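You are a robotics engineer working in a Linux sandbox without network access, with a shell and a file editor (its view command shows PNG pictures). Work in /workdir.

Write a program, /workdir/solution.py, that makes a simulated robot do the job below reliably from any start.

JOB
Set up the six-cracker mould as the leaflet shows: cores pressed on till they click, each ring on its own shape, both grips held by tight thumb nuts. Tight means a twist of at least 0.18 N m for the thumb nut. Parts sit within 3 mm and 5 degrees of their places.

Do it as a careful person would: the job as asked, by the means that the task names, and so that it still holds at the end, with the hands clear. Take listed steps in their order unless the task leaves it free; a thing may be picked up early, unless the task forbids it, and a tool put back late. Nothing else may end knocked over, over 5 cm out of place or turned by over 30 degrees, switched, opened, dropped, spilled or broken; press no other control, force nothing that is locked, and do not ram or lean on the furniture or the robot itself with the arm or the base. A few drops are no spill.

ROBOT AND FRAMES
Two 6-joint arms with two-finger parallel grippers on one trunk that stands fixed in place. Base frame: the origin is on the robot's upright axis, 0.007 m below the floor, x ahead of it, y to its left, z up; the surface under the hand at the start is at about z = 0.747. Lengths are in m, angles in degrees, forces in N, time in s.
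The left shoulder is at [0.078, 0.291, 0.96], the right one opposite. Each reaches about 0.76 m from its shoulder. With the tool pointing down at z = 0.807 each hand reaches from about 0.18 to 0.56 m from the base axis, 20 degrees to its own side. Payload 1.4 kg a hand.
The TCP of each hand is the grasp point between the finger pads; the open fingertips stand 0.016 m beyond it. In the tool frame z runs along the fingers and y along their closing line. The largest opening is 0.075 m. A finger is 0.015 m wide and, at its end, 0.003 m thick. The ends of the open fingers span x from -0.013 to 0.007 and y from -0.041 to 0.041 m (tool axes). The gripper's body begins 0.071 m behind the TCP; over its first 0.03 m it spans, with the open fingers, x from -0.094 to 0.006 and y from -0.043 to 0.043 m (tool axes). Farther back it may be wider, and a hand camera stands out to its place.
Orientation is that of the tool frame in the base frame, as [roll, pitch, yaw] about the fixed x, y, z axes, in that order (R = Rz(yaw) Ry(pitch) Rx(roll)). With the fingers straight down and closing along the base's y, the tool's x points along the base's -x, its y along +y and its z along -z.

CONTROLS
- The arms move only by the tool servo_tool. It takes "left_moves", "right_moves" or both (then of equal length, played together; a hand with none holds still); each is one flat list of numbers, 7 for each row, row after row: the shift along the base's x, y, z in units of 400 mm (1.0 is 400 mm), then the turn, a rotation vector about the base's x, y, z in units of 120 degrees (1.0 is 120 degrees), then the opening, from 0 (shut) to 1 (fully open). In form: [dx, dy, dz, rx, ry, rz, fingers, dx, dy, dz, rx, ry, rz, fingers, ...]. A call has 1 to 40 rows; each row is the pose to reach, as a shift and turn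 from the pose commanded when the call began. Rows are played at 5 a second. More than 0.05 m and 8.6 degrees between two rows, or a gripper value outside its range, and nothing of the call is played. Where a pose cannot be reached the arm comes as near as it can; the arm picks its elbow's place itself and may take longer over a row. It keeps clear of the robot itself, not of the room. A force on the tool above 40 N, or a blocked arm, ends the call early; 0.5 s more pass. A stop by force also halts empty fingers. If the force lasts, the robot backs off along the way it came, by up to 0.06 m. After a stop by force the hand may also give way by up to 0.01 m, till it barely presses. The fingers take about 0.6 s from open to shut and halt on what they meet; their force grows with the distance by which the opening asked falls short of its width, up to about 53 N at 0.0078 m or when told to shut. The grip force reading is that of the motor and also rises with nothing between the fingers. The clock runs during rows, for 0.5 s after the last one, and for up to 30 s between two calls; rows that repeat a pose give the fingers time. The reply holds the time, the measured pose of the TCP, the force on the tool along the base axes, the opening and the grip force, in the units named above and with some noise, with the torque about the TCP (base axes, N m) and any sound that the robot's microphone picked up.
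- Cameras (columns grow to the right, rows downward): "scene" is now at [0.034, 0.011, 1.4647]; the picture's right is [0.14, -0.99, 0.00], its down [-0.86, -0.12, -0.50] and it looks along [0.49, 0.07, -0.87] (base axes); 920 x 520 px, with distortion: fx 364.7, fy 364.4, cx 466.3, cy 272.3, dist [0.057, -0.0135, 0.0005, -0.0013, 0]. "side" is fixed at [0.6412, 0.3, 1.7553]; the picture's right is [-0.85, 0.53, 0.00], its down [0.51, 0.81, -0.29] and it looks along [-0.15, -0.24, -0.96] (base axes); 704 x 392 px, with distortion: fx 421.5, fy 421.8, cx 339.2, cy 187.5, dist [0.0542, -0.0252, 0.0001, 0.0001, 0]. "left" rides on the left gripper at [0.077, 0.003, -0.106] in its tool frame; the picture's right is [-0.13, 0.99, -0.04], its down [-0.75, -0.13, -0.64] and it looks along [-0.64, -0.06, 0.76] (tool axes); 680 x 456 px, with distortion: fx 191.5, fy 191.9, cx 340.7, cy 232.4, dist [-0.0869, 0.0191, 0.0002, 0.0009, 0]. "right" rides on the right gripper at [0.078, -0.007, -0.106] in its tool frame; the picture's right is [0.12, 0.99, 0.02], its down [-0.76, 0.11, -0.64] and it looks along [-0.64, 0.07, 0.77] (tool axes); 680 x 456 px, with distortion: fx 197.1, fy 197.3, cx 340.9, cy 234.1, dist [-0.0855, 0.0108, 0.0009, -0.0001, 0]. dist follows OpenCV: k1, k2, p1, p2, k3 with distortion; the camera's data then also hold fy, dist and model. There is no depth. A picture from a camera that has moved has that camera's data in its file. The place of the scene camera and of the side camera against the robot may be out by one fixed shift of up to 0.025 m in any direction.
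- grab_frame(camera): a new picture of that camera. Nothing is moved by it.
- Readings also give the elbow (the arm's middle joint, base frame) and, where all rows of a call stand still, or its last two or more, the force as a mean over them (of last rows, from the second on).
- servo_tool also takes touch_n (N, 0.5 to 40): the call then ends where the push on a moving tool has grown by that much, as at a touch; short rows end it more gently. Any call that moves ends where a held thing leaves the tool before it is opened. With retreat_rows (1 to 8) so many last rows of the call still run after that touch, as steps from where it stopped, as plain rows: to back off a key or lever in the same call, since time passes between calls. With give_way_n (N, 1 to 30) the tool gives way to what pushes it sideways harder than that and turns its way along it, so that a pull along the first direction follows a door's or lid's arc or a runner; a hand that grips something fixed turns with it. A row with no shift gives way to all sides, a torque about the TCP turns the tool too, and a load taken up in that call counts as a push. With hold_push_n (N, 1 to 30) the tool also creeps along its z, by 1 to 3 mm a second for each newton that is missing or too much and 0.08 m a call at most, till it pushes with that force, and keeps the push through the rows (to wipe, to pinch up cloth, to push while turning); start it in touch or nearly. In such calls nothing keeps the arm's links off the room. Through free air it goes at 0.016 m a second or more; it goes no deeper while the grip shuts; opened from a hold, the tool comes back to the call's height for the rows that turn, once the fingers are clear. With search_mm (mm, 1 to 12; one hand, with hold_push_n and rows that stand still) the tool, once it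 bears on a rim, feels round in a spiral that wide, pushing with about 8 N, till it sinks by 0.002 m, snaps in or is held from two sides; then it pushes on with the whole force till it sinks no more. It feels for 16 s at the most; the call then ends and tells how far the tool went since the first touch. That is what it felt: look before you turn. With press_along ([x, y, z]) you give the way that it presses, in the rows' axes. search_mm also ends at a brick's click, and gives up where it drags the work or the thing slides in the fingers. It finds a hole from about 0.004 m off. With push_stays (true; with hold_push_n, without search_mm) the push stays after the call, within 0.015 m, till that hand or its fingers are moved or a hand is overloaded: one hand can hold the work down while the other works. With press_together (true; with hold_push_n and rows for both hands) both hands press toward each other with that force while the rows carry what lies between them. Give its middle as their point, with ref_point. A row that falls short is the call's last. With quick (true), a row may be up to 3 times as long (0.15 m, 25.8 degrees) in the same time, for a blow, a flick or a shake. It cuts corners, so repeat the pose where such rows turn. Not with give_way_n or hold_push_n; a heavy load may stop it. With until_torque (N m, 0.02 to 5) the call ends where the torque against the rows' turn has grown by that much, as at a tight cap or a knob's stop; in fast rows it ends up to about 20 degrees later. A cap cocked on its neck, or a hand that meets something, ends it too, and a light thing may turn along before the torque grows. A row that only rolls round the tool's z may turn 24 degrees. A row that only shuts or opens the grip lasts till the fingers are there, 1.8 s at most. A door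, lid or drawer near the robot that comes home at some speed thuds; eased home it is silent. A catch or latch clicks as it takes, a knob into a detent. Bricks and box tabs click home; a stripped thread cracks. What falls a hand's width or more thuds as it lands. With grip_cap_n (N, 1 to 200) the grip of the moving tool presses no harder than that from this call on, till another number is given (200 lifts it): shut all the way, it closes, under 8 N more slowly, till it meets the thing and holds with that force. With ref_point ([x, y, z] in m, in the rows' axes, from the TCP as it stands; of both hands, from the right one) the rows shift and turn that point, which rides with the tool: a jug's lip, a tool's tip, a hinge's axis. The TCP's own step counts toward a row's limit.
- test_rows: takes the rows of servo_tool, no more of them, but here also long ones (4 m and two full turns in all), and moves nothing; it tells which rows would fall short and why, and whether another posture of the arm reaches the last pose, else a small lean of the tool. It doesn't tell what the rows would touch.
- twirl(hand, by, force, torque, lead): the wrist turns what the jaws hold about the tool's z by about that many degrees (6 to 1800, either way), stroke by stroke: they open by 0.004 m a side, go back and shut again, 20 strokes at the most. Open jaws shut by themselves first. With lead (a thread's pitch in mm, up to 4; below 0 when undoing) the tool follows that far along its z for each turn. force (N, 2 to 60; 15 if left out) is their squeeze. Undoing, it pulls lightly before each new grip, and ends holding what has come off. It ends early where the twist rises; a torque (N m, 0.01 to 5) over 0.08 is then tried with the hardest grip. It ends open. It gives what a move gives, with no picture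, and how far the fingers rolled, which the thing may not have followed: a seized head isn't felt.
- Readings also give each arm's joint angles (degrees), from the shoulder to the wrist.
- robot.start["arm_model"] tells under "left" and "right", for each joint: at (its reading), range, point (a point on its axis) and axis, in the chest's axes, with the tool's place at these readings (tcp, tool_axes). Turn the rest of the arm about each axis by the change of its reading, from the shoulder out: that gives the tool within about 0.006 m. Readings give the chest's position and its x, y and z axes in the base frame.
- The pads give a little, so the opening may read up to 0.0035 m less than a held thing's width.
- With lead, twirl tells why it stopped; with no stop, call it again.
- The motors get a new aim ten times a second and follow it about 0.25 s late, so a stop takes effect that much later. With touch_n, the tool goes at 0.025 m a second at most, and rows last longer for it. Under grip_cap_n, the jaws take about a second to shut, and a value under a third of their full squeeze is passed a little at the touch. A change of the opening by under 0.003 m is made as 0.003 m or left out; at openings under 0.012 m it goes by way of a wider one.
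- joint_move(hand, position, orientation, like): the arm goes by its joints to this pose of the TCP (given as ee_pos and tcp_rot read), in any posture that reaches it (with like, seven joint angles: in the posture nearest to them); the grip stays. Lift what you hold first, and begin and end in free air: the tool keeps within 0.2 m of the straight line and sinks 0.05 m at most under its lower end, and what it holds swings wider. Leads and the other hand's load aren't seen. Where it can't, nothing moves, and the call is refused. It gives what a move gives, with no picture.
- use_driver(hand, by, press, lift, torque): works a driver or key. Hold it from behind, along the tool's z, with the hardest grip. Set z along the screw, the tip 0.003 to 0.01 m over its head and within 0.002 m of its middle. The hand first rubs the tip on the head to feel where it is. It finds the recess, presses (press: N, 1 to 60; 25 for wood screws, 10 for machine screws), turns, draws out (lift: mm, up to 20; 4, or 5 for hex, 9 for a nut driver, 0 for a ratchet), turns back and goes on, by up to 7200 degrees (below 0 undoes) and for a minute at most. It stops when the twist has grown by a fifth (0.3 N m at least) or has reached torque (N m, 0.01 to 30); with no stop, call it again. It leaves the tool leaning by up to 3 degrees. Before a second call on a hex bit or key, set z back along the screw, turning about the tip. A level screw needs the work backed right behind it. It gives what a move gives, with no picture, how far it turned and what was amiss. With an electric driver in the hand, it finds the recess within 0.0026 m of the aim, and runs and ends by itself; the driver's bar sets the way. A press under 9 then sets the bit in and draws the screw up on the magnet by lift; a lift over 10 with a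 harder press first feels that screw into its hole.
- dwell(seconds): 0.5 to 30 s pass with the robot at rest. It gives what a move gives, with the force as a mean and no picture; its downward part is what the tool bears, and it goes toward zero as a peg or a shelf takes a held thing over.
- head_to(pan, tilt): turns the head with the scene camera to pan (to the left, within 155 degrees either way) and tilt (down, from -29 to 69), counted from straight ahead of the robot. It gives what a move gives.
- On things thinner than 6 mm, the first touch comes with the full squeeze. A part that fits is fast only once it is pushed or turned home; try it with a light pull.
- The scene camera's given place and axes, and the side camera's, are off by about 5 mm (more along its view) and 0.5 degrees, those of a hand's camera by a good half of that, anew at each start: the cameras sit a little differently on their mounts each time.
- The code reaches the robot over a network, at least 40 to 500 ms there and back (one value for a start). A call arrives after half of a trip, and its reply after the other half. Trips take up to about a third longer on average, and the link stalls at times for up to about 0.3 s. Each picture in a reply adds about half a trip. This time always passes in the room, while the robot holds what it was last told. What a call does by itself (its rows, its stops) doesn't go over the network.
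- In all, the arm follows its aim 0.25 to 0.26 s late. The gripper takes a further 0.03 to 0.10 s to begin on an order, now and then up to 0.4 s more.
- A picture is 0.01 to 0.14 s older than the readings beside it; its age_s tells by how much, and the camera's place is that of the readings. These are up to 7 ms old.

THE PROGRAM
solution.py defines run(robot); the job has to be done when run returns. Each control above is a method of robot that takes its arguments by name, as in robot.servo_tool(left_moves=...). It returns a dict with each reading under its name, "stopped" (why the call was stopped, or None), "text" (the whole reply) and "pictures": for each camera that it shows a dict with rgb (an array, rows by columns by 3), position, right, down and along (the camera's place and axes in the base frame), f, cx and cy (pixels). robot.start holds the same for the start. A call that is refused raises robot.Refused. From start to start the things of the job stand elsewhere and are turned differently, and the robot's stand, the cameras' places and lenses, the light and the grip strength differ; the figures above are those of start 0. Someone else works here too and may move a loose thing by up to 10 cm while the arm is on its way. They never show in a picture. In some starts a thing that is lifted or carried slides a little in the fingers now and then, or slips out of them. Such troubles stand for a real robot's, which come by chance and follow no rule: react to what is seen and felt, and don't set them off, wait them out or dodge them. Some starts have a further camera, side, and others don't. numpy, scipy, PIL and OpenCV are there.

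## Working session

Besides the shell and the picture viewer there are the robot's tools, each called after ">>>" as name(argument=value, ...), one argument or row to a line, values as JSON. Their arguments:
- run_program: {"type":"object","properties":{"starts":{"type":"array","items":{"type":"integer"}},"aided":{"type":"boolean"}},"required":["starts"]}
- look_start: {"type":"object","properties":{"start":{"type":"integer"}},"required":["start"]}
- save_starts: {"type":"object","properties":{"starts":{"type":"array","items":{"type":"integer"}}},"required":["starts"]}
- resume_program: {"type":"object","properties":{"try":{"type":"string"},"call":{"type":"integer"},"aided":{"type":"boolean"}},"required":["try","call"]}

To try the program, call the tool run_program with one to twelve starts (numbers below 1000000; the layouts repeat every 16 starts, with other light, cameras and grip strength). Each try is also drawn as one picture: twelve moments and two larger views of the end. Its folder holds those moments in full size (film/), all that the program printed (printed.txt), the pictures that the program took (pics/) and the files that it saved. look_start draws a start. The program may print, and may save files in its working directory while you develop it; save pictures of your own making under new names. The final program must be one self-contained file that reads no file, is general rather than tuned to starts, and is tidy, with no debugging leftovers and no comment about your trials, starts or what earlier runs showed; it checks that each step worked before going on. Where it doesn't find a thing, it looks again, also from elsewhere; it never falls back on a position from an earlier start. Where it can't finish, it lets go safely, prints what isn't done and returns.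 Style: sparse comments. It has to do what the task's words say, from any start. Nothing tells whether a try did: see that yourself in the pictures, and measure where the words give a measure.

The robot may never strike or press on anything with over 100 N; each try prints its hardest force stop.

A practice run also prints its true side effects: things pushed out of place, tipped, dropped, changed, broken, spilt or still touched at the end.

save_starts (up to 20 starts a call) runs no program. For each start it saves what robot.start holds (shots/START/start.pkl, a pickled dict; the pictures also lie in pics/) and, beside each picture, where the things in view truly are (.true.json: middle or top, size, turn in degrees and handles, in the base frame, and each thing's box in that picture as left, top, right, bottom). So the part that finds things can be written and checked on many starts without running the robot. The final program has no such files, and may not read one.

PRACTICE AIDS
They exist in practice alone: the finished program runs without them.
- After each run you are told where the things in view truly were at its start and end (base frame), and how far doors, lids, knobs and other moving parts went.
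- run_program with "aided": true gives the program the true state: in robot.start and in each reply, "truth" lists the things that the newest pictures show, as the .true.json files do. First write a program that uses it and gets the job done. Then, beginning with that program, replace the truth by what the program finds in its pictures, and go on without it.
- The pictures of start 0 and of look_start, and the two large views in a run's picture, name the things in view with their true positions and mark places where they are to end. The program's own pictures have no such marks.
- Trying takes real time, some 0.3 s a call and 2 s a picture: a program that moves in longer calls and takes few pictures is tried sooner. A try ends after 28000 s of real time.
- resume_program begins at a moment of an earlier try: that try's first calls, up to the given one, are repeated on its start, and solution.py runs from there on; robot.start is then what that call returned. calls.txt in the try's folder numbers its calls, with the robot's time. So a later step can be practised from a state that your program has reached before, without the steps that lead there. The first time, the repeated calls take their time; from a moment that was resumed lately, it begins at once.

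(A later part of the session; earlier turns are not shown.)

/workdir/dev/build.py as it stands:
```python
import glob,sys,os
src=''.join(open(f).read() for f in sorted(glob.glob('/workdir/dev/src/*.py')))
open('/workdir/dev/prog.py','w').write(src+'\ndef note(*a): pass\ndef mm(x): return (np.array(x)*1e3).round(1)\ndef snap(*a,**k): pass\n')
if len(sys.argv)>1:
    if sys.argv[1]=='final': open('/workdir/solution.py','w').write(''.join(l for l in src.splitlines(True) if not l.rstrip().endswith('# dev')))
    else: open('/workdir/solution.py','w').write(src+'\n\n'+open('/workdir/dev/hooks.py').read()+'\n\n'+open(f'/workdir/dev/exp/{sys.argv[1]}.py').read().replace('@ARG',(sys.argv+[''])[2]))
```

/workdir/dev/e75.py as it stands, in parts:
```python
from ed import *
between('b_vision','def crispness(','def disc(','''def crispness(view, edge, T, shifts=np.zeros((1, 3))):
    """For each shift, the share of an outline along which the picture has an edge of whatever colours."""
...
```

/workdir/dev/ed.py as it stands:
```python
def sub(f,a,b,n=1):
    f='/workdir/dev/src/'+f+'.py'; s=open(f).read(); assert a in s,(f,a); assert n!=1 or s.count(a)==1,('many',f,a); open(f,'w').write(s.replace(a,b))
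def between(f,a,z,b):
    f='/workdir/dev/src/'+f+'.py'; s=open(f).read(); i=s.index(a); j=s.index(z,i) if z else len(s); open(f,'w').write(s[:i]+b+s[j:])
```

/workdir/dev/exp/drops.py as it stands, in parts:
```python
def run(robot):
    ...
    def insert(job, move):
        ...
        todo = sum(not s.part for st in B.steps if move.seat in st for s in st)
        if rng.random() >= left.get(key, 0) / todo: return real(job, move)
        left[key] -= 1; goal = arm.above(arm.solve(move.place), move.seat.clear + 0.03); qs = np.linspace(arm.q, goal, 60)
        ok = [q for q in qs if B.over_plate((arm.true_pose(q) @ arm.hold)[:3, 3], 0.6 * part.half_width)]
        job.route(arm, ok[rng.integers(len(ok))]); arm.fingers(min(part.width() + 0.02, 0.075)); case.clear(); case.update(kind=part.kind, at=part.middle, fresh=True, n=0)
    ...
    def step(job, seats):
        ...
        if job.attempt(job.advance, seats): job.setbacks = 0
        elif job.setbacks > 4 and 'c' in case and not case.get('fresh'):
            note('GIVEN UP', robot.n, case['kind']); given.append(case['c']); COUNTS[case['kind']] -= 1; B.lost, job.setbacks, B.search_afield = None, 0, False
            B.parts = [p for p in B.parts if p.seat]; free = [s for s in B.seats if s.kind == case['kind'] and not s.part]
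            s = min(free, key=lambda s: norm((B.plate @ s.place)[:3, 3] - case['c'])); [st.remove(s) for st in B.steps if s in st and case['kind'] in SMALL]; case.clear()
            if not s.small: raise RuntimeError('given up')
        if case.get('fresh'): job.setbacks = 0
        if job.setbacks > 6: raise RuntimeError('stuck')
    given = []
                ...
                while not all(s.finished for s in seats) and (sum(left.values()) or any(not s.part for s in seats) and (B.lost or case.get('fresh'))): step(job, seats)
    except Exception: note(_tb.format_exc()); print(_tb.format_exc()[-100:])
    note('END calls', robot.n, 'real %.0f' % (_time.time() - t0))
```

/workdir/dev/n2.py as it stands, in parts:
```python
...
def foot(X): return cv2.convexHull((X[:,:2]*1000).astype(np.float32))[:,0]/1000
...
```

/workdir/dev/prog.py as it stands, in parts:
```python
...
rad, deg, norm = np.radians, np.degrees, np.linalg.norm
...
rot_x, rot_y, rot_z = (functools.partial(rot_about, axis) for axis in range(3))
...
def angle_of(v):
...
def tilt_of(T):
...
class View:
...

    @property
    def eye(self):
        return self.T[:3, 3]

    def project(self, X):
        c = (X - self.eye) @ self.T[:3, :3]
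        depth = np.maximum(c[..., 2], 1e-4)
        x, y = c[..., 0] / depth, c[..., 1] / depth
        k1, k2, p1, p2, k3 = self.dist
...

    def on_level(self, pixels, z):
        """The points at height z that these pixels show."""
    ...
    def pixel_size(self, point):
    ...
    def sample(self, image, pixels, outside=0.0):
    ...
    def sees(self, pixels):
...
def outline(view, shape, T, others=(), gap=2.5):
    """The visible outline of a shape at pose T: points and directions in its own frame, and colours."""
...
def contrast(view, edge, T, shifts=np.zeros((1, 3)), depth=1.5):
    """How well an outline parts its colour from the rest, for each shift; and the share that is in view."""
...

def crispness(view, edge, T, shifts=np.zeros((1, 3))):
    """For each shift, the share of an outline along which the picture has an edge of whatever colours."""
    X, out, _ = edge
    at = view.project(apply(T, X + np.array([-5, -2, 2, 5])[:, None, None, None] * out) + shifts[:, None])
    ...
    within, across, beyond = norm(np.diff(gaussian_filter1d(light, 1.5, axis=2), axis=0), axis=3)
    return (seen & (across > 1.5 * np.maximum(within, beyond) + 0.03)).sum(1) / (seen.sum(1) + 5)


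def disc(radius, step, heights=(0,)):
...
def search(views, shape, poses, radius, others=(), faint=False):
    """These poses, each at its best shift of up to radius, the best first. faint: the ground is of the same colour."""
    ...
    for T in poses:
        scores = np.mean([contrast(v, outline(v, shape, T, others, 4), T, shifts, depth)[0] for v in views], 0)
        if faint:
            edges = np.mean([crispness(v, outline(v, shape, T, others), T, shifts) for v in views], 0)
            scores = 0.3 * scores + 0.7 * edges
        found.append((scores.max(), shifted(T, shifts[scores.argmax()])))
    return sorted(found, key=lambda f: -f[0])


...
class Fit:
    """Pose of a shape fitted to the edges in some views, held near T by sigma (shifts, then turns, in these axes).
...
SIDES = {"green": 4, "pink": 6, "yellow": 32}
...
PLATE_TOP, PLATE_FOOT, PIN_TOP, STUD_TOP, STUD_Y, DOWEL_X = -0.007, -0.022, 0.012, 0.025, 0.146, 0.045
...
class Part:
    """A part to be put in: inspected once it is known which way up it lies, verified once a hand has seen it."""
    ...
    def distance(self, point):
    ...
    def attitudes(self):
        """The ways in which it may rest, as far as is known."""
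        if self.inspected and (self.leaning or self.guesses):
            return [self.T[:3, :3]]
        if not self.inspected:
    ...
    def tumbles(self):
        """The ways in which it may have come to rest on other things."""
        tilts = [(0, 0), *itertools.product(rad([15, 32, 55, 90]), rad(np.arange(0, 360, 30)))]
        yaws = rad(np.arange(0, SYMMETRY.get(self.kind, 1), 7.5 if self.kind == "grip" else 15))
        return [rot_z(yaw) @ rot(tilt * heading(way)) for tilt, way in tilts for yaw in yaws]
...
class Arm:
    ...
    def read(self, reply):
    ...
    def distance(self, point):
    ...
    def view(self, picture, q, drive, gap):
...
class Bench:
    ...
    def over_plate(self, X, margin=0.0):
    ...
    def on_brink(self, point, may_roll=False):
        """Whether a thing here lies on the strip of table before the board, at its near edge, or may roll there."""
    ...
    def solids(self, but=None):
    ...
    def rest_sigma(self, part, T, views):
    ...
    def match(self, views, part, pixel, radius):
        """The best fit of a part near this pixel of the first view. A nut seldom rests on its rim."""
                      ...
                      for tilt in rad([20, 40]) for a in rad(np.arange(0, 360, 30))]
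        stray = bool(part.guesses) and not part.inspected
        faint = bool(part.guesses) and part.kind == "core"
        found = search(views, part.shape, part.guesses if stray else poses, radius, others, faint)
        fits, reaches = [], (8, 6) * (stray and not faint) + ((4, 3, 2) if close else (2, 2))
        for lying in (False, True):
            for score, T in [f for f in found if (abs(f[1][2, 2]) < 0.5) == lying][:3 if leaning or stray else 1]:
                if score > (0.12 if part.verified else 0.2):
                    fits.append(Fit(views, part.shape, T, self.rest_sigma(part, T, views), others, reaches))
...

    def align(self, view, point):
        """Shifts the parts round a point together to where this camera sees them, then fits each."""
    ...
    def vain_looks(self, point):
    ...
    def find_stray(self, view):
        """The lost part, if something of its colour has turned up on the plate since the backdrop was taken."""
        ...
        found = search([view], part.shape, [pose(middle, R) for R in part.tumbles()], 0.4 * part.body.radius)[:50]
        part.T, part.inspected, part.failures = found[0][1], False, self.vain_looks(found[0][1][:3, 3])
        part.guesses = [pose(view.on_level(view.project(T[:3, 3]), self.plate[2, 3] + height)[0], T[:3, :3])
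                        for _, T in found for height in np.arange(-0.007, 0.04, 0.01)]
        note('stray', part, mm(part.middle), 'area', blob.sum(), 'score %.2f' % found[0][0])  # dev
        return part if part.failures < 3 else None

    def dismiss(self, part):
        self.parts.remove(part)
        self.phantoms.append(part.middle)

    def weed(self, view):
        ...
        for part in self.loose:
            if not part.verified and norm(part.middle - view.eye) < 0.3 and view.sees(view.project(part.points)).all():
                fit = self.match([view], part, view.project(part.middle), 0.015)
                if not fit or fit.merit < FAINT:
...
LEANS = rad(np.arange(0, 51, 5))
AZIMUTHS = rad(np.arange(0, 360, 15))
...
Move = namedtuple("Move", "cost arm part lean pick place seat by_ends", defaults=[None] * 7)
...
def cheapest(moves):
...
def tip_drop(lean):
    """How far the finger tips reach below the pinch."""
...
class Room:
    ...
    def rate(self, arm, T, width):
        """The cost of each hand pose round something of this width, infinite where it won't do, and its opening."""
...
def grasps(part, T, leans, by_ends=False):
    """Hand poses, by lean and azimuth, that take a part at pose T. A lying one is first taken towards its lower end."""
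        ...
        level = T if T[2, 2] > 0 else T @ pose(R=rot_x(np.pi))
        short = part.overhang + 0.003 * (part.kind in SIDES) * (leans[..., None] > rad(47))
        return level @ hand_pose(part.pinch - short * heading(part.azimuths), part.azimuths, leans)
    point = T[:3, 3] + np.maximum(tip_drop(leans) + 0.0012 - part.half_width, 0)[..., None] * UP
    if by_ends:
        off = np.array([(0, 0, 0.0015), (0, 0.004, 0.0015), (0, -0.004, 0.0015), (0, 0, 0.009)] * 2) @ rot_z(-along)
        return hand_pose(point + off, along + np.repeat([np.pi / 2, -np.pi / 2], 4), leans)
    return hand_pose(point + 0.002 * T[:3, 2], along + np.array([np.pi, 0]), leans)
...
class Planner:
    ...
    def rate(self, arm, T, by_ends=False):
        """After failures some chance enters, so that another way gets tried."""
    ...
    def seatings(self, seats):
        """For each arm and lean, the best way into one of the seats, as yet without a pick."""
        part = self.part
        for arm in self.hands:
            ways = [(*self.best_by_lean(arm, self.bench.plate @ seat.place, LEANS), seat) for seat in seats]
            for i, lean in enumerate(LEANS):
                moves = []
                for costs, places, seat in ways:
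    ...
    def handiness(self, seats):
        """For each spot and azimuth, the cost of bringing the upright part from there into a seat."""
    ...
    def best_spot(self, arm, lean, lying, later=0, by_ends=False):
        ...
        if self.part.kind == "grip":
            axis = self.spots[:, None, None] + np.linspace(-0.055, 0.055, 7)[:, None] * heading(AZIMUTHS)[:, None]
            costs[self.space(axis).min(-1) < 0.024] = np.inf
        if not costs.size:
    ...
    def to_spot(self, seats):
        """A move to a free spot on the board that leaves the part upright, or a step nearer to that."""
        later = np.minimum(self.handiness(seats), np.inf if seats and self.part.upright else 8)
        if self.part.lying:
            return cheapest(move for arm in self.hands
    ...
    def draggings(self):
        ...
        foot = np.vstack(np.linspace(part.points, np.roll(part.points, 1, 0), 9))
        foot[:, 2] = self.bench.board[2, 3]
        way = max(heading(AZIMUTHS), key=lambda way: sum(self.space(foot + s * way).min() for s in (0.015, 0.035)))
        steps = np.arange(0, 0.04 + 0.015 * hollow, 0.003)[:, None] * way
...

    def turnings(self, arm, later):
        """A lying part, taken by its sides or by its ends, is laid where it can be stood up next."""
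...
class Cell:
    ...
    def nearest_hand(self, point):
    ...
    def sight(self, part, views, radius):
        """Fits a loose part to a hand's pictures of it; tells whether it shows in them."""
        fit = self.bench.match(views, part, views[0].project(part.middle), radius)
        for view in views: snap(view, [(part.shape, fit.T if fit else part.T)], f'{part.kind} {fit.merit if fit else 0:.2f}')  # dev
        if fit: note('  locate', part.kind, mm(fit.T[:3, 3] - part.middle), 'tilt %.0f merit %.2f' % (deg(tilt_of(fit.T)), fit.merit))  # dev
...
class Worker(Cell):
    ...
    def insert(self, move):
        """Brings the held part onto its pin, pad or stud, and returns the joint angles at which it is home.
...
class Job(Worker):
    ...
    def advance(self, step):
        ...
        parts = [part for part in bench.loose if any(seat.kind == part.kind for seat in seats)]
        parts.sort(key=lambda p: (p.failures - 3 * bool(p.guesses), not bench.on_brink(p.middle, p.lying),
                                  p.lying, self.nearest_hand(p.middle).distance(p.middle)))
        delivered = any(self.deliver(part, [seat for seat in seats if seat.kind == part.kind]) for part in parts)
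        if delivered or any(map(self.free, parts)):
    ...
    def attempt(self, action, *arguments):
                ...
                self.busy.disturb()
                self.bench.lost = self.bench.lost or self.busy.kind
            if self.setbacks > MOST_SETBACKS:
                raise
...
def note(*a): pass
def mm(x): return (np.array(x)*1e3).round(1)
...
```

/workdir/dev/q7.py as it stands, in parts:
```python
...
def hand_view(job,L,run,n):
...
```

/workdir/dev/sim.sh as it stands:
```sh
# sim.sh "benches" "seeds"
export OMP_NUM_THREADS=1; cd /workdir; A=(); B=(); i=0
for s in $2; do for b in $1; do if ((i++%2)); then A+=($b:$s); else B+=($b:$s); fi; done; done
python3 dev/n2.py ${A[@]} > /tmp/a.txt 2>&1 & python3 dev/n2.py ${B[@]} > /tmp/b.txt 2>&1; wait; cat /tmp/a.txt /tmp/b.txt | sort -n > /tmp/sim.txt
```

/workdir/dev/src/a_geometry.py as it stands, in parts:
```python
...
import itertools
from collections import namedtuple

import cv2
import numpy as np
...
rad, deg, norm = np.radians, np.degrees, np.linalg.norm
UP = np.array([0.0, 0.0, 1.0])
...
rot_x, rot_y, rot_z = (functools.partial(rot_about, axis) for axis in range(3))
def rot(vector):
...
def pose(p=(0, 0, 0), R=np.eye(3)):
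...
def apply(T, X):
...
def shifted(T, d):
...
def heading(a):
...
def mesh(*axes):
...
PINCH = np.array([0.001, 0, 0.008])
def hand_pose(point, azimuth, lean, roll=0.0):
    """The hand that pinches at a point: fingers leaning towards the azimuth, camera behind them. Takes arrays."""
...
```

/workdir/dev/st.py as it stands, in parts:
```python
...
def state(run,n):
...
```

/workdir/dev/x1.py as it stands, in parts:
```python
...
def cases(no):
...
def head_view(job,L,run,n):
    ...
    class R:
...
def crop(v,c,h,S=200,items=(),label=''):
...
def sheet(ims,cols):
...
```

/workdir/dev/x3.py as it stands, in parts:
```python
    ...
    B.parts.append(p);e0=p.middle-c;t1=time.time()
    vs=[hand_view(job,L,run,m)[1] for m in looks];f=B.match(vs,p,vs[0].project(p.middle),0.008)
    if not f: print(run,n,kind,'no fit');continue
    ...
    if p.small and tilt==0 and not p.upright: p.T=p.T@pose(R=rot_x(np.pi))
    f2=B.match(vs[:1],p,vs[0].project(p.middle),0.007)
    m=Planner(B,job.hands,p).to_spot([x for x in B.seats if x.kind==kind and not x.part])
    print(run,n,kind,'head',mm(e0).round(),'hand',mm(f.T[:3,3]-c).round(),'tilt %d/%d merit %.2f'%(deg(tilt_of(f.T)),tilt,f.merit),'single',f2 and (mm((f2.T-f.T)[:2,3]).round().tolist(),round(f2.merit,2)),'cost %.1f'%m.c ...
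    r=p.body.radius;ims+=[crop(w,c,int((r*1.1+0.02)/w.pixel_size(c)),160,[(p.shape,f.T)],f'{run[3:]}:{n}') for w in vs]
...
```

```bash
cd /workdir && cp -r dev/src dev/src_v17 && grep -n "^def pose" -A9 dev/src/a_geometry.py | cut -d- -f2- && cat > dev/e77.py <<'EOF'
from ed import *
# grips on their side, and grips that can only be taken off their middle
sub('g_plan', '''        short = part.overhang + 0.003 * (part.kind in SIDES) * (leans[..., None] > rad(47))
        return level @ hand_pose(part.pinch - short * heading(part.azimuths), part.azimuths, leans)
    point = T[:3, 3] + np.maximum(tip_drop(leans) + 0.0012 - part.half_width, 0)[..., None] * UP
    if by_ends:
        off = np.array([(0, 0, 0.0015), (0, 0.004, 0.0015), (0, -0.004, 0.0015), (0, 0, 0.009)] * 2) @ rot_z(-along)
''', '''        azimuths, shifts = mesh(part.azimuths, part.shifts)
        short = shifts[:, None] + part.overhang + 0.003 * (part.kind in SIDES) * (leans[..., None] > rad(47))
        return level @ hand_pose(part.pinch - short * heading(azimuths), azimuths, leans)
    up, aside = (0.011, 0.022) if part.kind == "grip" else (0, 0.004)
    point = T[:3, 3] + np.maximum(tip_drop(leans) + 0.0012 - part.half_width, up)[..., None] * UP
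    if by_ends:
        off = np.array([(0, 0, 0.0015), (0, aside, 0.0015), (0, -aside, 0.0015), (0, 0, 0.009)] * 2) @ rot_z(-along)
''')
sub('c_parts', '''    @property
    def points(self):
''', '''    @property
    def shifts(self):
        """How far off its middle it may be taken."""
        return (0, 0.02, -0.02, 0.04, -0.04) if self.kind == "grip" and self.guesses else (0,)

    @property
    def points(self):
''')
sub('g_plan', '''        part = self.part
        height = max(tip_drop''', '''        part = self.part
        if lying and part.kind == "grip":
            aslant = pose(np.zeros((len(AZIMUTHS), 3)), rot(rad(50) * heading(AZIMUTHS)))
            return shifted(aslant @ hand_pose(np.zeros(3), AZIMUTHS, lean), self.spots[:, None] + 0.028 * UP)
        height = max(tip_drop''')
sub('g_plan', '''            axis = self.spots[:, None, None] + np.linspace(-0.055, 0.055, 7)[:, None] * heading(AZIMUTHS)[:, None]
''', '''            reach = 0.055 + max(self.part.shifts)
            axis = self.spots[:, None, None] + np.linspace(-reach, reach, 7)[:, None] * heading(AZIMUTHS)[:, None]
''')
sub('g_plan', '''        later = np.minimum(self.handiness(seats), np.inf if seats and self.part.upright else 8)
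''', '''        if self.part.lying and self.part.kind == "grip":
            return cheapest(self.topplings())
        later = np.minimum(self.handiness(seats), np.inf if seats and self.part.upright else 8)
''')
sub('g_plan', '''    def turnings(self, arm, later):''', '''    def topplings(self):
        """A grip that stands on its side is taken by its faces and put down aslant, so that it falls flat."""
        for arm, lean in itertools.product(self.hands, LEANS[::3]):
            picks = grasps(self.part, self.part.T, lean, True)[0]
            costs = self.rate(arm, picks, True) + 150 * norm(apply(picks, [PINCH])[:, 0] - self.part.middle, axis=1)
            more, place = self.best_spot(arm, lean, True, by_ends=True)
            yield Move(costs.min() + more, arm, self.part, lean, picks[costs.argmin()], place, None, True)

    def turnings(self, arm, later):''')
EOF
python3 dev/e77.py; grep -n "^def shifted" -A5 dev/src/a_geometry.py | cut -d- -f2-; python3 dev/build.py; sed -i "s/'cost %.1f'%m.cost,/'cost %.1f'%m.cost,m.cost<np.inf and (m.arm.name,round(deg(m.lean)),mm(apply(inv(p.T)@m.pick,PINCH)).round().tolist()),/" dev/x3.py; python3 dev/x3.py 54 grip 2>&1 | sed 's/np.float64//; s/  */ /g'
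```

```text
43:def pose(p=(0, 0, 0), R=np.eye(3)):
    T = np.zeros(np.broadcast_shapes(np.shape(p)[:-1], R.shape[:-2]) + (4, 4))
    T[..., :3, :3], T[..., :3, 3], T[..., 3, 3] = R, p, 1
    return T


def inv(T):
    return pose(-T[:3, :3].T @ T[:3, 3], T[:3, :3].T)


58:def shifted(T, d):
    return pose(T[..., :3, 3] + d, T[..., :3, :3])


def wrap(a, period=2 * np.pi):
    return (a + period / 2) % period - period / 2
Traceback (most recent call last):
 File "/workdir/dev/x3.py", line 16, in <module>
 m=Planner(B,job.hands,p).to_spot([x for x in B.seats if x.kind==kind and not x.part])
 File "prog", line 1682, in to_spot
 File "prog", line 1500, in cheapest
 File "prog", line 1771, in topplings
 File "prog", line 1670, in best_spot
 File "prog", line 1658, in rate_spots
 File "prog", line 1650, in spot_poses
 File "prog", line 36, in rot
cv2.error: OpenCV(4.12.0) /io/opencv/modules/calib3d/src/calibration_base.cpp:131: error: (-2:Unspecified error) in function 'void cv::Rodrigues(cv::InputArray, cv::OutputArray, cv::OutputArray)'
> Input matrix must be 1x3 or 3x1 for a rotation vector, or 3x3 for a rotation matrix:
> '((srcSz == Size(3, 1) || srcSz == Size(1, 3)) && srccn == 1) || (srcSz == Size(1, 1) && srccn == 3) || (srcSz == Size(3, 3) && srccn == 1)'
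> where
> 'srcSz' is [3 x 24]
```

```bash
cd /workdir && python3 - <<'EOF'
import sys; sys.path.insert(0,'dev')
from ed import *
sub('g_plan',"pose(np.zeros((len(AZIMUTHS), 3)), rot(rad(50) * heading(AZIMUTHS)))","pose(R=Rotation.from_rotvec(rad(50) * heading(AZIMUTHS)).as_matrix())")
EOF
python3 dev/build.py; python3 dev/x3.py 54 grip 2>&1 | sed 's/np.float64//; s/  */ /g'
cat > dev/x4.py <<'EOF'
from x2 import *
def edgy(view,edge,T,shifts,d,cap):
    X,out,_=edge;at=view.project(apply(T,X+np.array([-d,d])[:,None,None,None]*out)+shifts[:,None])
    light,seen=np.log(view.sample(view.rgb,at)+8),view.sees(at).all(0)
    a=norm(np.diff(gaussian_filter1d(light,1.0,axis=2),axis=0),axis=3)[0]
    return (seen*np.minimum(a/cap,1)).sum(1)/(seen.sum(1)+5)
ims=[]
for no in sys.argv[1].split(','):
 for run,L,s,n,kind,c,tilt,looks in cases(no):
    if kind!='core' or (run,n)==('54_204',358): continue
    job=state(run,s);B=job.bench;c=c+offset(job,L,n);v=head_view(job,L,run,n)
    if not B.over_plate(c): continue
    B.lost=kind;p=B.find_stray(v)
    if not p: continue
    ch=np.log((v.rgb+8)/(B.backdrop+8));h=copy.copy(v);h.rgb=(128*np.exp(ch-np.median(ch,(0,1)))).astype(np.float32)
    vs=[hand_view(job,L,run,m)[1] for m in looks];u=v.project(p.middle);z=B.plate[2,3]+B.k*PLATE_TOP
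    poses=[pose(v.on_level(u,z-(p.bulk@R.T)[:,2].min())[0],R) for R in [np.eye(3)]+[rot_z(a)@rot_y(np.pi/2) for a in rad(np.arange(0,180,15))]]
    sh=disc(0.016,0.0012,(0,-0.002,0.002));o=B.solids()
    def S(w,f): return np.array([f(w,outline(w,p.shape,T,o,1.0 if w is h else 2.5),T,sh) for T in poses])
    H=S(h,lambda *a:edgy(*a,0.8,0.25));C=sum(S(w,crispness) for w in vs)/2;E=sum(S(w,lambda *a:edgy(*a,1.5,0.2)) for w in vs)/2
    out=[]
    for name,M in dict(H=H,C=C,E=E,HC=H+2*C,HE=H+2*E,HCE=H+C+E).items():
        i,j=np.unravel_index(M.argmax(),M.shape);T=shifted(poses[i],sh[j]);out.append(f'{name} {mm(T[:3,3]-c).round()} {"L" if i else "S"} {M.max():.2f}')
    print(run,n,tilt,*out,sep=' | ');ims+=[crop(w,c,int(0.035/w.pixel_size(c)),160,[(p.shape,T)]) for w in [h]+vs]
sheet(ims,6)
EOF
python3 dev/x4.py 54 | sed 's/  */ /g; s/\. / /g; s/\.\]/]/g'
```

```text
54_194 758 grip head [-0. 3. -1.] hand [-3. -2. 2.] tilt 89/90 merit 0.62 single ([0.0, 1.0], (0.77)) cost 2.0 ('left', 30, [0.0, -12.0, 0.0]) t 1 2
54_201 653 grip head [ 0. 2. -4.] hand [-2. 1. 2.] tilt 24/25 merit 0.72 single ([1.0, -0.0], (0.88)) cost 0.3 ('left', 0, [-0.0, 0.0, 3.0]) t 2 2
54_201 695 grip head [-36. -10. 8.] hand [-0. 0. 1.] tilt 13/13 merit 0.85 single ([0.0, 0.0], (0.89)) cost inf False t 2 2
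54_201 738 grip no stray [-101.5 132.7 1.5]
54_202 614 grip head [23. -4. -0.] hand [-1. -0. 3.] tilt 89/90 merit 0.70 single ([-0.0, 1.0], (0.92)) cost 2.0 ('right', 15, [0.0, -12.0, 0.0]) t 1 2
54_202 706 grip head [-5. 2. 5.] hand [0. 1. 3.] tilt 35/17 merit 0.75 single ([-1.0, 1.0], (0.81)) cost 3.8 ('left', -20, [20.0, -0.0, 3.0]) t 2 2
54_203 534 grip head [-2. 1. -3.] hand [-0. 0. 0.] tilt 14/14 merit 0.82 single ([0.0, 0.0], (0.85)) cost 0.2 ('left', 10, [40.0, -0.0, 3.0]) t 1 2
54_203 562 grip head [22. 2. -0.] hand [-2. 0. 2.] tilt 87/90 merit 0.66 single ([-0.0, 1.0], (0.85)) cost 2.0 ('right', 30, [0.0, -12.0, 1.0]) t 1 3
54_194 | 338 | 90 | H [-1 1 1] L 0.79 | C [-2 1 -1] L 0.57 | E [-2 2 -1] L 0.83 | HC [-1 1 -1] L 1.83 | HE [-2 2 -1] L 2.39 | HCE [-1 1 -1] L 2.08
54_196 | 354 | 0 | H [-5 -1 2] S 0.79 | C [-3 -1 2] S 0.61 | E [-3 -1 2] S 0.83 | HC [-3 0 2] S 1.99 | HE [-3 -1 2] S 2.42 | HCE [-3 -1 2] S 2.20
54_204 | 292 | 0 | H [ 1 -1 1] S 0.53 | C [1 2 1] S 0.70 | E [1 2 1] S 0.85 | HC [1 2 1] S 1.79 | HE [1 0 1] S 2.14 | HCE [1 0 1] S 1.96
54_204 | 414 | 90 | H [-4 -1 -1] L 0.62 | C [-0 1 1] L 0.51 | E [-0 1 1] L 0.79 | HC [-2 2 -1] L 1.39 | HE [-4 -1 1] L 2.11 | HCE [-0 0 -3] L 1.70
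```

```bash
cd /workdir && head -14 dev/src/a_geometry.py && cat > dev/e78.py <<'EOF'
from ed import *
sub('f_bench', '''        stray = bool(part.guesses) and not part.inspected
        faint = bool(part.guesses) and part.kind == "core"
        found = search(views, part.shape, part.guesses if stray else poses, radius, others, faint)
        fits, reaches = [], (8, 6) * (stray and not faint) + ((4, 3, 2) if close else (2, 2))
        for lying in (False, True):
            for score, T in [f for f in found if (abs(f[1][2, 2]) < 0.5) == lying][:3 if leaning or stray else 1]:
''', '''        found, fits, reaches = search(views, part.shape, poses, radius, others), [], (4, 3, 2) if close else (2, 2)
        for lying in (False, True):
            for score, T in [f for f in found if (abs(f[1][2, 2]) < 0.5) == lying][:3 if leaning else 1]:
''')
sub('f_bench', '''    def align(self, view, point):''', '''    def match_stray(self, views, part, radius):
        """The best fit of a part that has fallen on the plate. Against that a core shows by its edges alone."""
        others, faint = self.solids(part), part.kind == "core"
        poses = [part.T]
        if not part.inspected:
            poses = [T for _, T in search(views, part.shape, part.guesses, 0.016 if faint else radius, others, faint)]
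        found = search(views, part.shape, poses[:3], radius, others, faint)
        if faint:
            return SimpleNamespace(merit=found[0][0] - 0.05, T=found[0][1])
        fits = [Fit(views, part.shape, T, self.rest_sigma(part, T, views), others, (8, 6, 4, 3, 2)) for _, T in found]
        return max(fits, key=lambda fit: fit.merit)

    def align(self, view, point):''')
sub('h_cell', '''        fit = self.bench.match(views, part, views[0].project(part.middle), radius)
''', '''        fit = (self.bench.match_stray(views, part, radius) if part.guesses
               else self.bench.match(views, part, views[0].project(part.middle), radius))
''')
sub('b_vision', '''        scores = np.mean([contrast(v, outline(v, shape, T, others, 4), T, shifts, depth)[0] for v in views], 0)
        if faint:
            edges = np.mean([crispness(v, outline(v, shape, T, others), T, shifts) for v in views], 0)
            scores = 0.3 * scores + 0.7 * edges
''', '''        if faint:
            scores = np.mean([crispness(v, outline(v, shape, T, others), T, shifts) for v in views], 0)
        else:
            scores = np.mean([contrast(v, outline(v, shape, T, others, 4), T, shifts, depth)[0] for v in views], 0)
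''')
sub('a_geometry', "from collections import namedtuple\n", "from collections import namedtuple\nfrom types import SimpleNamespace\n")
sub('c_parts', '''        if self.inspected and (self.leaning or self.guesses):
''', '''        if self.inspected and self.leaning:
''')
sub('c_parts', '''        tilts = [(0, 0), *itertools.product(rad([15, 32, 55, 90]), rad(np.arange(0, 360, 30)))]
''', '''        slopes, step = ((72, 90), 15) if self.kind == "core" else ((15, 32, 55, 90), 30)
        tilts = [(0, 0), *itertools.product(rad(slopes), rad(np.arange(0, 360, step)))]
''')
between('f_bench', '''        part.T, part.inspected, part.failures = found[0][1]''', '''    def dismiss''', '''        part.T, part.inspected, part.failures = found[0][1], False, self.vain_looks(found[0][1][:3, 3])
        floors = self.plate[2, 3] + (np.array([-0.006, 0]) if part.kind == "core" else np.arange(-0.021, 0.02, 0.009))
        for (_, T), floor in itertools.product(found, floors):
            height = floor - (part.bulk @ T[2, :3]).min()
            part.guesses.append(pose(view.on_level(view.project(T[:3, 3]), height)[0], T[:3, :3]))
        note('stray', part, mm(part.middle), 'area', blob.sum(), 'score %.2f' % found[0][0])  # dev
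        return part if found[0][0] > 0.45 and part.failures < 3 else None

''')
sub('j_job', "                self.bench.lost = self.bench.lost or self.busy.kind\n",
    "            if self.busy and not self.busy.seat:\n                self.bench.lost = self.bench.lost or self.busy.kind\n")
sub('g_plan', "        foot[:, 2] = self.bench.board[2, 3]\n", "        foot[:, 2] = max(self.bench.board[2, 3], foot[:, 2].min() + 0.002)\n")
sub('f_bench', '''            if not part.verified and norm(part.middle - view.eye) < 0.3 and view.sees(view.project(part.points)).all():
''', '''            near = norm(part.middle - view.eye) < 0.3 and view.sees(view.project(part.points)).all()
            if near and not (part.verified or part.guesses):
''')
EOF
python3 dev/e78.py; python3 dev/build.py; sed -i 's/B.match(vs,p,vs\[0\].project(p.middle),0.008)/B.match_stray(vs,p,0.008)/; s/B.match(vs\[:1\],p,vs\[0\].project(p.middle),0.007)/B.match_stray(vs[:1],p,0.007)/' dev/x3.py; python3 dev/x3.py 54 2>&1 | grep -v "no stray" | sed 's/np.float64//; s/  */ /g; s/\. / /g; s/\.\]/]/g; s/\.0\b//g'
```

```text
"""Sets up the six-cracker mould: cores, rings, grips and thumb nuts, in the leaflet's order."""
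import contextlib
import copy
import functools
import itertools
from collections import namedtuple

import cv2
import numpy as np
from scipy.linalg import block_diag
from scipy.ndimage import gaussian_filter1d
from scipy.optimize import least_squares
from scipy.spatial.transform import Rotation

54_194 338 core head [-11 -13 7] hand [-0 -5 3] tilt 72/90 merit 0.54 single ([0, 0], (0.63)) cost 0.8 ('left', 45, [1, 0, 2]) t 0 8
54_194 518 pink head [-3 -1 2] hand [-2 -1 0] tilt 7/7 merit 0.91 single ([0, 1], (0.92)) cost 0.6 ('left', 10, [0, 0, 3]) t 0 5
54_194 560 pink head [-3 -2 2] hand [-1 -1 1] tilt 9/10 merit 0.67 single ([0, 1], (0.68)) cost 0.3 ('left', 20, [0, 0, 3]) t 0 5
54_194 644 yellow head [ 3 7 -13] hand [-2 -2 0] tilt 88/90 merit 0.54 single ([1, 2], (0.84)) cost 3.2 ('left', -20, [-0, 0, 2]) t 0 4
54_194 758 grip head [-0 3 -1] hand [-3 -2 2] tilt 89/90 merit 0.62 single ([0, 1], (0.77)) cost 2 ('left', 30, [0, -12, 0]) t 1 2
54_196 354 core head [-15 1 4] hand [-4 -1 1] tilt 0/0 merit 0.60 single ([0, 0], (0.73)) cost 0.3 ('right', 20, [0, -0, 3]) t 0 7
54_196 715 green head [-2 0 1] hand [-3 0 2] tilt 10/10 merit 0.57 single ([0, 1], (0.68)) cost 0.5 ('right', 30, [-0, -0, 3]) t 0 6
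54_196 1196 pink head [-0 0 2] hand [-1 -0 -0] tilt 10/10 merit 0.70 single ([-0, -0], (0.8)) cost 1.4 ('right', 45, [0, -0, 3]) t 0 7
54_201 437 green head [ 6 -2 -9] hand [ 1 0 -0] tilt 42/42 merit 0.79 single ([0, -0], (0.77)) cost 1 ('left', 20, [0, 0, 3]) t 0 5
54_201 566 green head [ 4 -1 -6] hand [-2 1 1] tilt 19/20 merit 0.76 single ([-0, 1], (0.81)) cost 0.5 ('right', 0, [-0, 0, 3]) t 0 6
54_201 653 grip head [ 0 2 -4] hand [-2 1 2] tilt 24/25 merit 0.71 single ([1, 0], (0.88)) cost 0.3 ('left', 0, [-0, 0, 3]) t 2 2
54_201 695 grip head [-36 -10 8] hand [-0 0 1] tilt 13/13 merit 0.85 single ([0, 0], (0.9)) cost inf False t 2 3
54_201 833 nut head [ 7 -2 -11] hand [-2 0 1] tilt 5/0 merit 0.53 single ([0, 1], (0.68)) cost 0.2 ('right', 30, [-2, -0, 2]) t 0 2
54_201 1165 nut head [ 1 -3 10] hand [-1 1 -4] tilt 6/180 merit 0.48 single ([1, -0], (0.54)) cost 0.8 ('left', 40, [-2, 1, 2]) t 0 2
54_202 614 grip head [23 -4 -0] hand [-1 -0 3] tilt 89/90 merit 0.70 single ([-0, 1], (0.92)) cost 2 ('right', 15, [0, -12, 0]) t 1 2
54_202 706 grip head [-5 2 5] hand [0 1 3] tilt 35/17 merit 0.75 single ([-1, -0], (0.7)) cost 3.8 ('left', -20, [20, -0, 3]) t 2 3
54_203 534 grip head [-2 1 -3] hand [-0 0 0] tilt 14/14 merit 0.82 single ([0, 0], (0.84)) cost 0.2 ('left', 10, [40, 0, 3]) t 1 4
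54_203 562 grip head [22 2 -0] hand [-2 0 2] tilt 87/90 merit 0.66 single ([-0, 1], (0.84)) cost 2 ('right', 30, [0, -12, 1]) t 1 3
54_204 292 core head [-13 -1 3] hand [0 3 2] tilt 0/0 merit 0.62 single ([-2, -1], (0.48)) cost 0.2 ('right', 20, [0, -0, 3]) t 0 6
54_204 414 core head [-15 -9 7] hand [-13 -21 8] tilt 89/90 merit 0.56 single ([1, 1], (0.48)) cost 0.2 ('left', 50, [2, -0, 2]) t 0 6
```

```bash
cd /workdir && cat > dev/e79.py <<'EOF'
from ed import *
sub('f_bench', '''            height = floor - (part.bulk @ T[2, :3]).min()
            part.guesses.append(pose(view.on_level(view.project(T[:3, 3]), height)[0], T[:3, :3]))
''', '''            pixel, height = view.project(middle if part.small else T[:3, 3]), floor - (part.bulk @ T[2, :3]).min()
            part.guesses.append(pose(view.on_level(pixel, height)[0], T[:3, :3]))
''')
sub('f_bench', "poses[:3], radius, others, faint)", "poses[:8], radius, others, faint)")
EOF
python3 dev/e79.py; python3 dev/build.py; python3 dev/x3.py 54 2>&1 | grep -v "no stray" | sed 's/np.float64//; s/  */ /g; s/\. / /g; s/\.\]/]/g; s/\.0\b//g; s/head [^]]*\]//; s/single.*cost/cost/; s/(.*//'
```

```text
54_194 338 core  hand [-0 -5 3] tilt 72/90 merit 0.53 cost 0.8 
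54_194 518 pink  hand [-2 -1 0] tilt 7/7 merit 0.91 cost 0.6 
54_194 560 pink  hand [-1 -1 1] tilt 8/10 merit 0.68 cost 0.3 
54_194 644 yellow  hand [-2 -2 0] tilt 91/90 merit 0.54 cost 1.6 
54_194 758 grip  hand [-3 -2 2] tilt 89/90 merit 0.62 cost 2 
54_196 354 core  hand [-4 -1 1] tilt 0/0 merit 0.61 cost 0.3 
54_196 715 green  hand [-3 0 2] tilt 10/10 merit 0.57 cost 0.5 
54_196 1196 pink  hand [-1 -0 -0] tilt 10/10 merit 0.70 cost 1.4 
54_201 437 green  hand [ 1 0 -0] tilt 42/42 merit 0.79 cost 1 
54_201 566 green  hand [-2 1 1] tilt 19/20 merit 0.76 cost 0.5 
54_201 653 grip  hand [-2 1 2] tilt 24/25 merit 0.72 cost 0.3 
54_201 695 grip  hand [-1 0 1] tilt 12/13 merit 0.86 cost inf False t 2 3
54_201 833 nut  hand [-2 1 1] tilt 4/0 merit 0.53 cost 0.2 
54_201 1165 nut  hand [-1 0 -4] tilt 5/180 merit 0.53 cost 1.6 
54_202 614 grip  hand [-2 -0 3] tilt 89/90 merit 0.71 cost 2 
54_202 706 grip  hand [1 2 2] tilt 23/17 merit 0.78 cost 1.2 
54_203 534 grip  hand [-0 0 0] tilt 14/14 merit 0.82 cost 0.2 
54_203 562 grip  hand [-2 0 2] tilt 87/90 merit 0.66 cost 2 
54_204 292 core  hand [0 2 2] tilt 0/0 merit 0.65 cost 0.2 
54_204 414 core  hand [2 0 7] tilt 72/90 merit 0.60 cost 2.5 
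```

```bash
cd /workdir && python3 dev/x3.py 54 194:338 204:414 >/dev/null 2>&1; cat > dev/x5.py <<'EOF'
from x2 import *
for run,L,s,n,kind,c,tilt,looks in cases('54'):
    if f'{run[3:]}:{n}' not in ('194:338','204:414'): continue
    job=state(run,s);B=job.bench;c=c+offset(job,L,n);v=head_view(job,L,run,n);B.lost=kind;p=B.find_stray(v)
    vs=[hand_view(job,L,run,m)[1] for m in looks];print(run,mm(p.guesses[0][:3,3]-c).round(),NOTES[-1],len(p.guesses))
    F=search(vs,p.shape,p.guesses,0.016,B.solids(),True)
    for sc,T in F[:6]: print('  %.2f'%sc,mm(T[:3,3]-c).round(),round(deg(tilt_of(T))),round(deg(angle_of(T[:,2]))))
EOF
python3 dev/x5.py
```

```text
54_194 [-8. -7.  1.] stray core [480.5 404.1 779.5] area 120 score 0.82 98
  0.52 [-2.  1. -1.] 90 165
  0.51 [-0.  1. -1.] 90 -15
  0.49 [ 2.  2. -1.] 90 -30
  0.49 [-2.  2.  3.] 72 165
  0.49 [-22.  -6.   1.] 72 -90
  0.48 [-22.  -4.   1.] 90 105
54_204 [-13.  -3.   3.] stray core [468.4  19.9 778.1] area 139 score 0.76 98
  0.59 [3. 0. 7.] 72 150
  0.57 [-15. -17.  10.] 90 150
  0.57 [-14. -16.  11.] 72 135
  0.56 [-13. -19.  10.] 90 -30
  0.55 [-12. -16.  11.] 72 120
  0.54 [-15. -19.  10.] 90 165
```

```bash
cd /workdir && cat > dev/x4.py <<'EOF'
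from x2 import *
def edgy(view,edge,T,shifts,d,cap):
    X,out,_=edge;at=view.project(apply(T,X+np.array([-d,d])[:,None,None,None]*out)+shifts[:,None])
    light,seen=np.log(view.sample(view.rgb,at)+8),view.sees(at).all(0)
    a=norm(np.diff(gaussian_filter1d(light,1.0,axis=2),axis=0),axis=3)[0]
    return (seen*np.minimum(a/cap,1)).sum(1)/(seen.sum(1)+5)
for no in sys.argv[1].split(','):
 for run,L,s,n,kind,c,tilt,looks in cases(no):
    if kind!='core' or (run,n)==('54_204',358): continue
    job=state(run,s);B=job.bench;c=c+offset(job,L,n);v=head_view(job,L,run,n)
    if not B.over_plate(c): continue
    if (run,n)==('54_204',414): B.parts.append(Part('core',B.k,B.plate@pose([-.067,.1044,.0066])))
    B.lost=kind;p=B.find_stray(v)
    if not p: continue
    ch=np.log((v.rgb+8)/(B.backdrop+8));ch-=np.median(ch,(0,1));h=copy.copy(v);h.rgb=(128*np.exp(ch)).astype(np.float32)
    h.maps={'white':(norm(cv2.blur(ch,(3,3)),axis=2)>0.12).astype(np.float32)}
    vs=[hand_view(job,L,run,m)[1] for m in looks];poses=p.guesses
    sh=disc(0.016,0.0016,(0,-0.002,0.002));o=B.solids()
    def S(w,f): return np.array([f(w,outline(w,p.shape,T,o,1.0 if w is h else 2.5),T,sh) for T in poses])
    H=S(h,lambda *a:edgy(*a,0.8,0.25));K=S(h,crispness);Q=S(h,lambda *a:contrast(*a)[0]);Cs=[S(w,crispness) for w in vs];C=sum(Cs)/2;Es=[S(w,lambda *a:edgy(*a,1.5,0.2)) for w in vs];E=sum(Es)/2
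    err=norm(np.array([T[:3,3] for T in poses])[:,None]+sh-c,axis=2);dt=np.array([abs(min(deg(tilt_of(T)),180-deg(tilt_of(T)))-min(tilt,180-tilt)) for T in poses])[:,None]
    out=[]
    for name,M in dict(C=C,Cmin=np.minimum(*Cs),E=E,Emin=np.minimum(*Es),CE=(C+E)/2,KC=(K+2*C)/3,QC=(Q+2*C)/3,HC=(H+2*C)/3,HE=(H+2*E)/3).items():
        a,b=M[(err<0.0045)&(dt<12)].max(initial=0),M[(err>0.008)|(dt>30)].max();out.append(f'{name} {a:.2f} {a-b:+.2f}')
    print(run,n,tilt,*out,sep=' | ')
EOF
python3 dev/x4.py 54 | sed 's/0\././g'
```

```text
54_194 | 338 | 90 | C .52 +.04 | Cmin .43 -.00 | E .83 +.11 | Emin .82 +.11 | CE .67 +.09 | KC .56 +.08 | QC .40 -.07 | HC .58 +.11 | HE .80 +.10
54_196 | 354 | 0 | C .58 +.05 | Cmin .55 +.09 | E .83 +.04 | Emin .77 +.03 | CE .70 +.10 | KC .64 +.05 | QC .54 +.04 | HC .65 +.08 | HE .81 +.11
54_204 | 292 | 0 | C .70 +.13 | Cmin .52 -.02 | E .83 +.06 | Emin .79 +.06 | CE .75 +.09 | KC .59 +.07 | QC .58 +.09 | HC .59 +.12 | HE .71 +.09
54_204 | 414 | 90 | C .53 -.02 | Cmin .45 -.05 | E .81 +.00 | Emin .79 +.01 | CE .66 +.02 | KC .41 -.07 | QC .38 -.16 | HC .46 -.07 | HE .70 -.02
```

```bash
cd /workdir && cat > dev/e80.py <<'EOF'
from ed import *
sub('b_vision', '''def crispness(view, edge, T, shifts=np.zeros((1, 3))):
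    """For each shift, the share of an outline along which the picture has an edge of whatever colours."""
''', '''def crispness(view, edge, T, shifts=np.zeros((1, 3)), soft=0.0):
    """For each shift, the share of an outline that has an edge of whatever colours. A soft one counts that much."""
''')
sub('b_vision', '''    return (seen & (across > 1.5 * np.maximum(within, beyond) + 0.03)).sum(1) / (seen.sum(1) + 5)
''', '''    marks = (1 - soft) * (across > 1.5 * np.maximum(within, beyond) + 0.03) + soft * np.minimum(across / 0.25, 1)
    return (seen * marks).sum(1) / (seen.sum(1) + 5)
''')
sub('b_vision', "outline(v, shape, T, others), T, shifts) for", "outline(v, shape, T, others), T, shifts, 0.5) for")
between('f_bench', '''        others, faint = self.solids(part), part.kind == "core"''', '''        return max(fits, key=lambda fit: fit.merit)
''', '''        others, poses = self.solids(part), [part.T] if part.inspected else part.guesses
        if part.kind == "core":
            score, T = search(views, part.shape, poses, radius if part.inspected else 0.016, others, faint=True)[0]
            return SimpleNamespace(merit=score - 0.26, T=T)
        fits = [Fit(views, part.shape, T, self.rest_sigma(part, T, views), others, (8, 6, 4, 3, 2))
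                for _, T in search(views, part.shape, poses, radius if part.inspected else 0.011, others)[:8]]
''')
EOF
python3 dev/e80.py; python3 dev/build.py; python3 dev/x3.py 54 2>&1 | grep -v "no stray" | sed 's/np.float64//; s/  */ /g; s/\. / /g; s/\.\]/]/g; s/\.0\b//g; s/head [^]]*\]//; s/ (.[lr].*//'
```

```text
54_194 338 core  hand [-2 2 -1] tilt 89/90 merit 0.42 single ([3, 1], (0.51)) cost 3.7
54_194 518 pink  hand [-2 -1 0] tilt 7/7 merit 0.91 single ([0, 1], (0.92)) cost 0.6
54_194 560 pink  hand [-1 -1 1] tilt 8/10 merit 0.68 single ([0, 1], (0.68)) cost 0.3
54_194 644 yellow  hand [-2 -1 -0] tilt 91/90 merit 0.56 single ([0, 2], (0.85)) cost 1.9
54_194 758 grip  hand [-3 -2 2] tilt 89/90 merit 0.62 single ([0, 1], (0.77)) cost 2
54_196 354 core  hand [-4 -1 1] tilt 0/0 merit 0.48 single ([1, 0], (0.58)) cost 0.3
54_196 715 green  hand [-3 0 2] tilt 10/10 merit 0.57 single ([0, 1], (0.69)) cost 0.5
54_196 1196 pink  hand [-1 -0 -0] tilt 10/10 merit 0.70 single ([-0, -0], (0.8)) cost 1.4
54_201 437 green  hand [ 1 0 -0] tilt 42/42 merit 0.79 single ([0, -0], (0.77)) cost 1
54_201 566 green  hand [-2 1 1] tilt 19/20 merit 0.76 single ([-0, 1], (0.81)) cost 0.5
54_201 653 grip  hand [-2 1 2] tilt 24/25 merit 0.72 single ([1, -0], (0.88)) cost 0.3
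54_201 695 grip  hand [-1 0 1] tilt 12/13 merit 0.86 single ([0, 0], (0.87)) cost inf False t 2 5
54_201 833 nut  hand [-2 1 1] tilt 4/0 merit 0.53 single ([0, 1], (0.66)) cost 0.2
54_201 1165 nut  hand [-1 1 -4] tilt 6/180 merit 0.50 single ([1, -0], (0.55)) cost 0.6
54_202 614 grip  hand [-2 -0 3] tilt 89/90 merit 0.71 single ([-0, 1], (0.91)) cost 2
54_202 706 grip  hand [1 2 2] tilt 23/17 merit 0.78 single ([-0, 1], (0.91)) cost 1.2
54_203 534 grip  hand [-0 0 0] tilt 14/14 merit 0.82 single ([0, 0], (0.84)) cost 0.2
54_203 562 grip  hand [-2 0 2] tilt 87/90 merit 0.66 single ([-0, 1], (0.85)) cost 2
54_204 292 core  hand [0 2 2] tilt 0/0 merit 0.49 single ([-1, 0], (0.39)) cost 0.2
54_204 414 core  hand [-16 -0 10] tilt 90/90 merit 0.42 single ([0, 0], (0.5)) cost 0.2
```

```bash
cd /workdir && cat > dev/e81.py <<'EOF'
from ed import *
sub('j_job', '''        parts.sort(key=lambda p: (p.failures - 3 * bool(p.guesses), not bench.on_brink(p.middle, p.lying),
                                  p.lying, self.nearest_hand(p.middle).distance(p.middle)))
''', '''        parts = [part for part in parts if part.guesses and part.failures < 5] or parts
        parts.sort(key=lambda p: (p.failures, not bench.on_brink(p.middle, p.lying), p.lying,
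                                  self.nearest_hand(p.middle).distance(p.middle)))
''')
s=open('/workdir/dev/exp/drops.py').read()
s=s.replace("if rng.random() >= left.get(key, 0) / todo: return","if any(p.guesses for p in B.parts) or rng.random() >= left.get(key, 0) / (todo + left.get(key, 0) - 0.999): return")
s=s.replace("0.6 * part.half_width)]","0.6 * part.half_width * (key == 'grip') - 0.01 * (key == 'core'))] or qs[-1:]")
s=s.replace("            s = min(free,","            if not free: raise RuntimeError('given up')\n            s = min(free,")
s=s.replace("job.setbacks > 4 and","job.setbacks > 6 and").replace("job.setbacks > 6: raise RuntimeError('stuck')","job.setbacks > 8: raise RuntimeError('stuck')")
s=s.replace("print(_tb.format_exc()[-100:])","print(_tb.format_exc()[-30:])")
open('/workdir/dev/exp/drops.py','w').write(s)
EOF
python3 dev/e81.py; python3 dev/build.py; bash dev/sim.sh "164 165" "1" >/dev/null 2>&1; cut -c1-150 /tmp/sim.txt | tail -4; python3 dev/build.py drops "{'limit':6000,'drops':{'core':3,'grip':4},205:{'core':6},206:{'core':6,'ring':3},202:{'grip':5,'nut':3},203:{'grip':5,'nut':3},207:{'ring':3,'grip':4}}"
```

```text
164:1 ok 7s  c4 c4 c3 c5 c3 y3 t20/154 t15/154
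165:1 ok 6s  c3 c2 c2 slide-125 c6 c2 t15/154 t25/126 slide121
```

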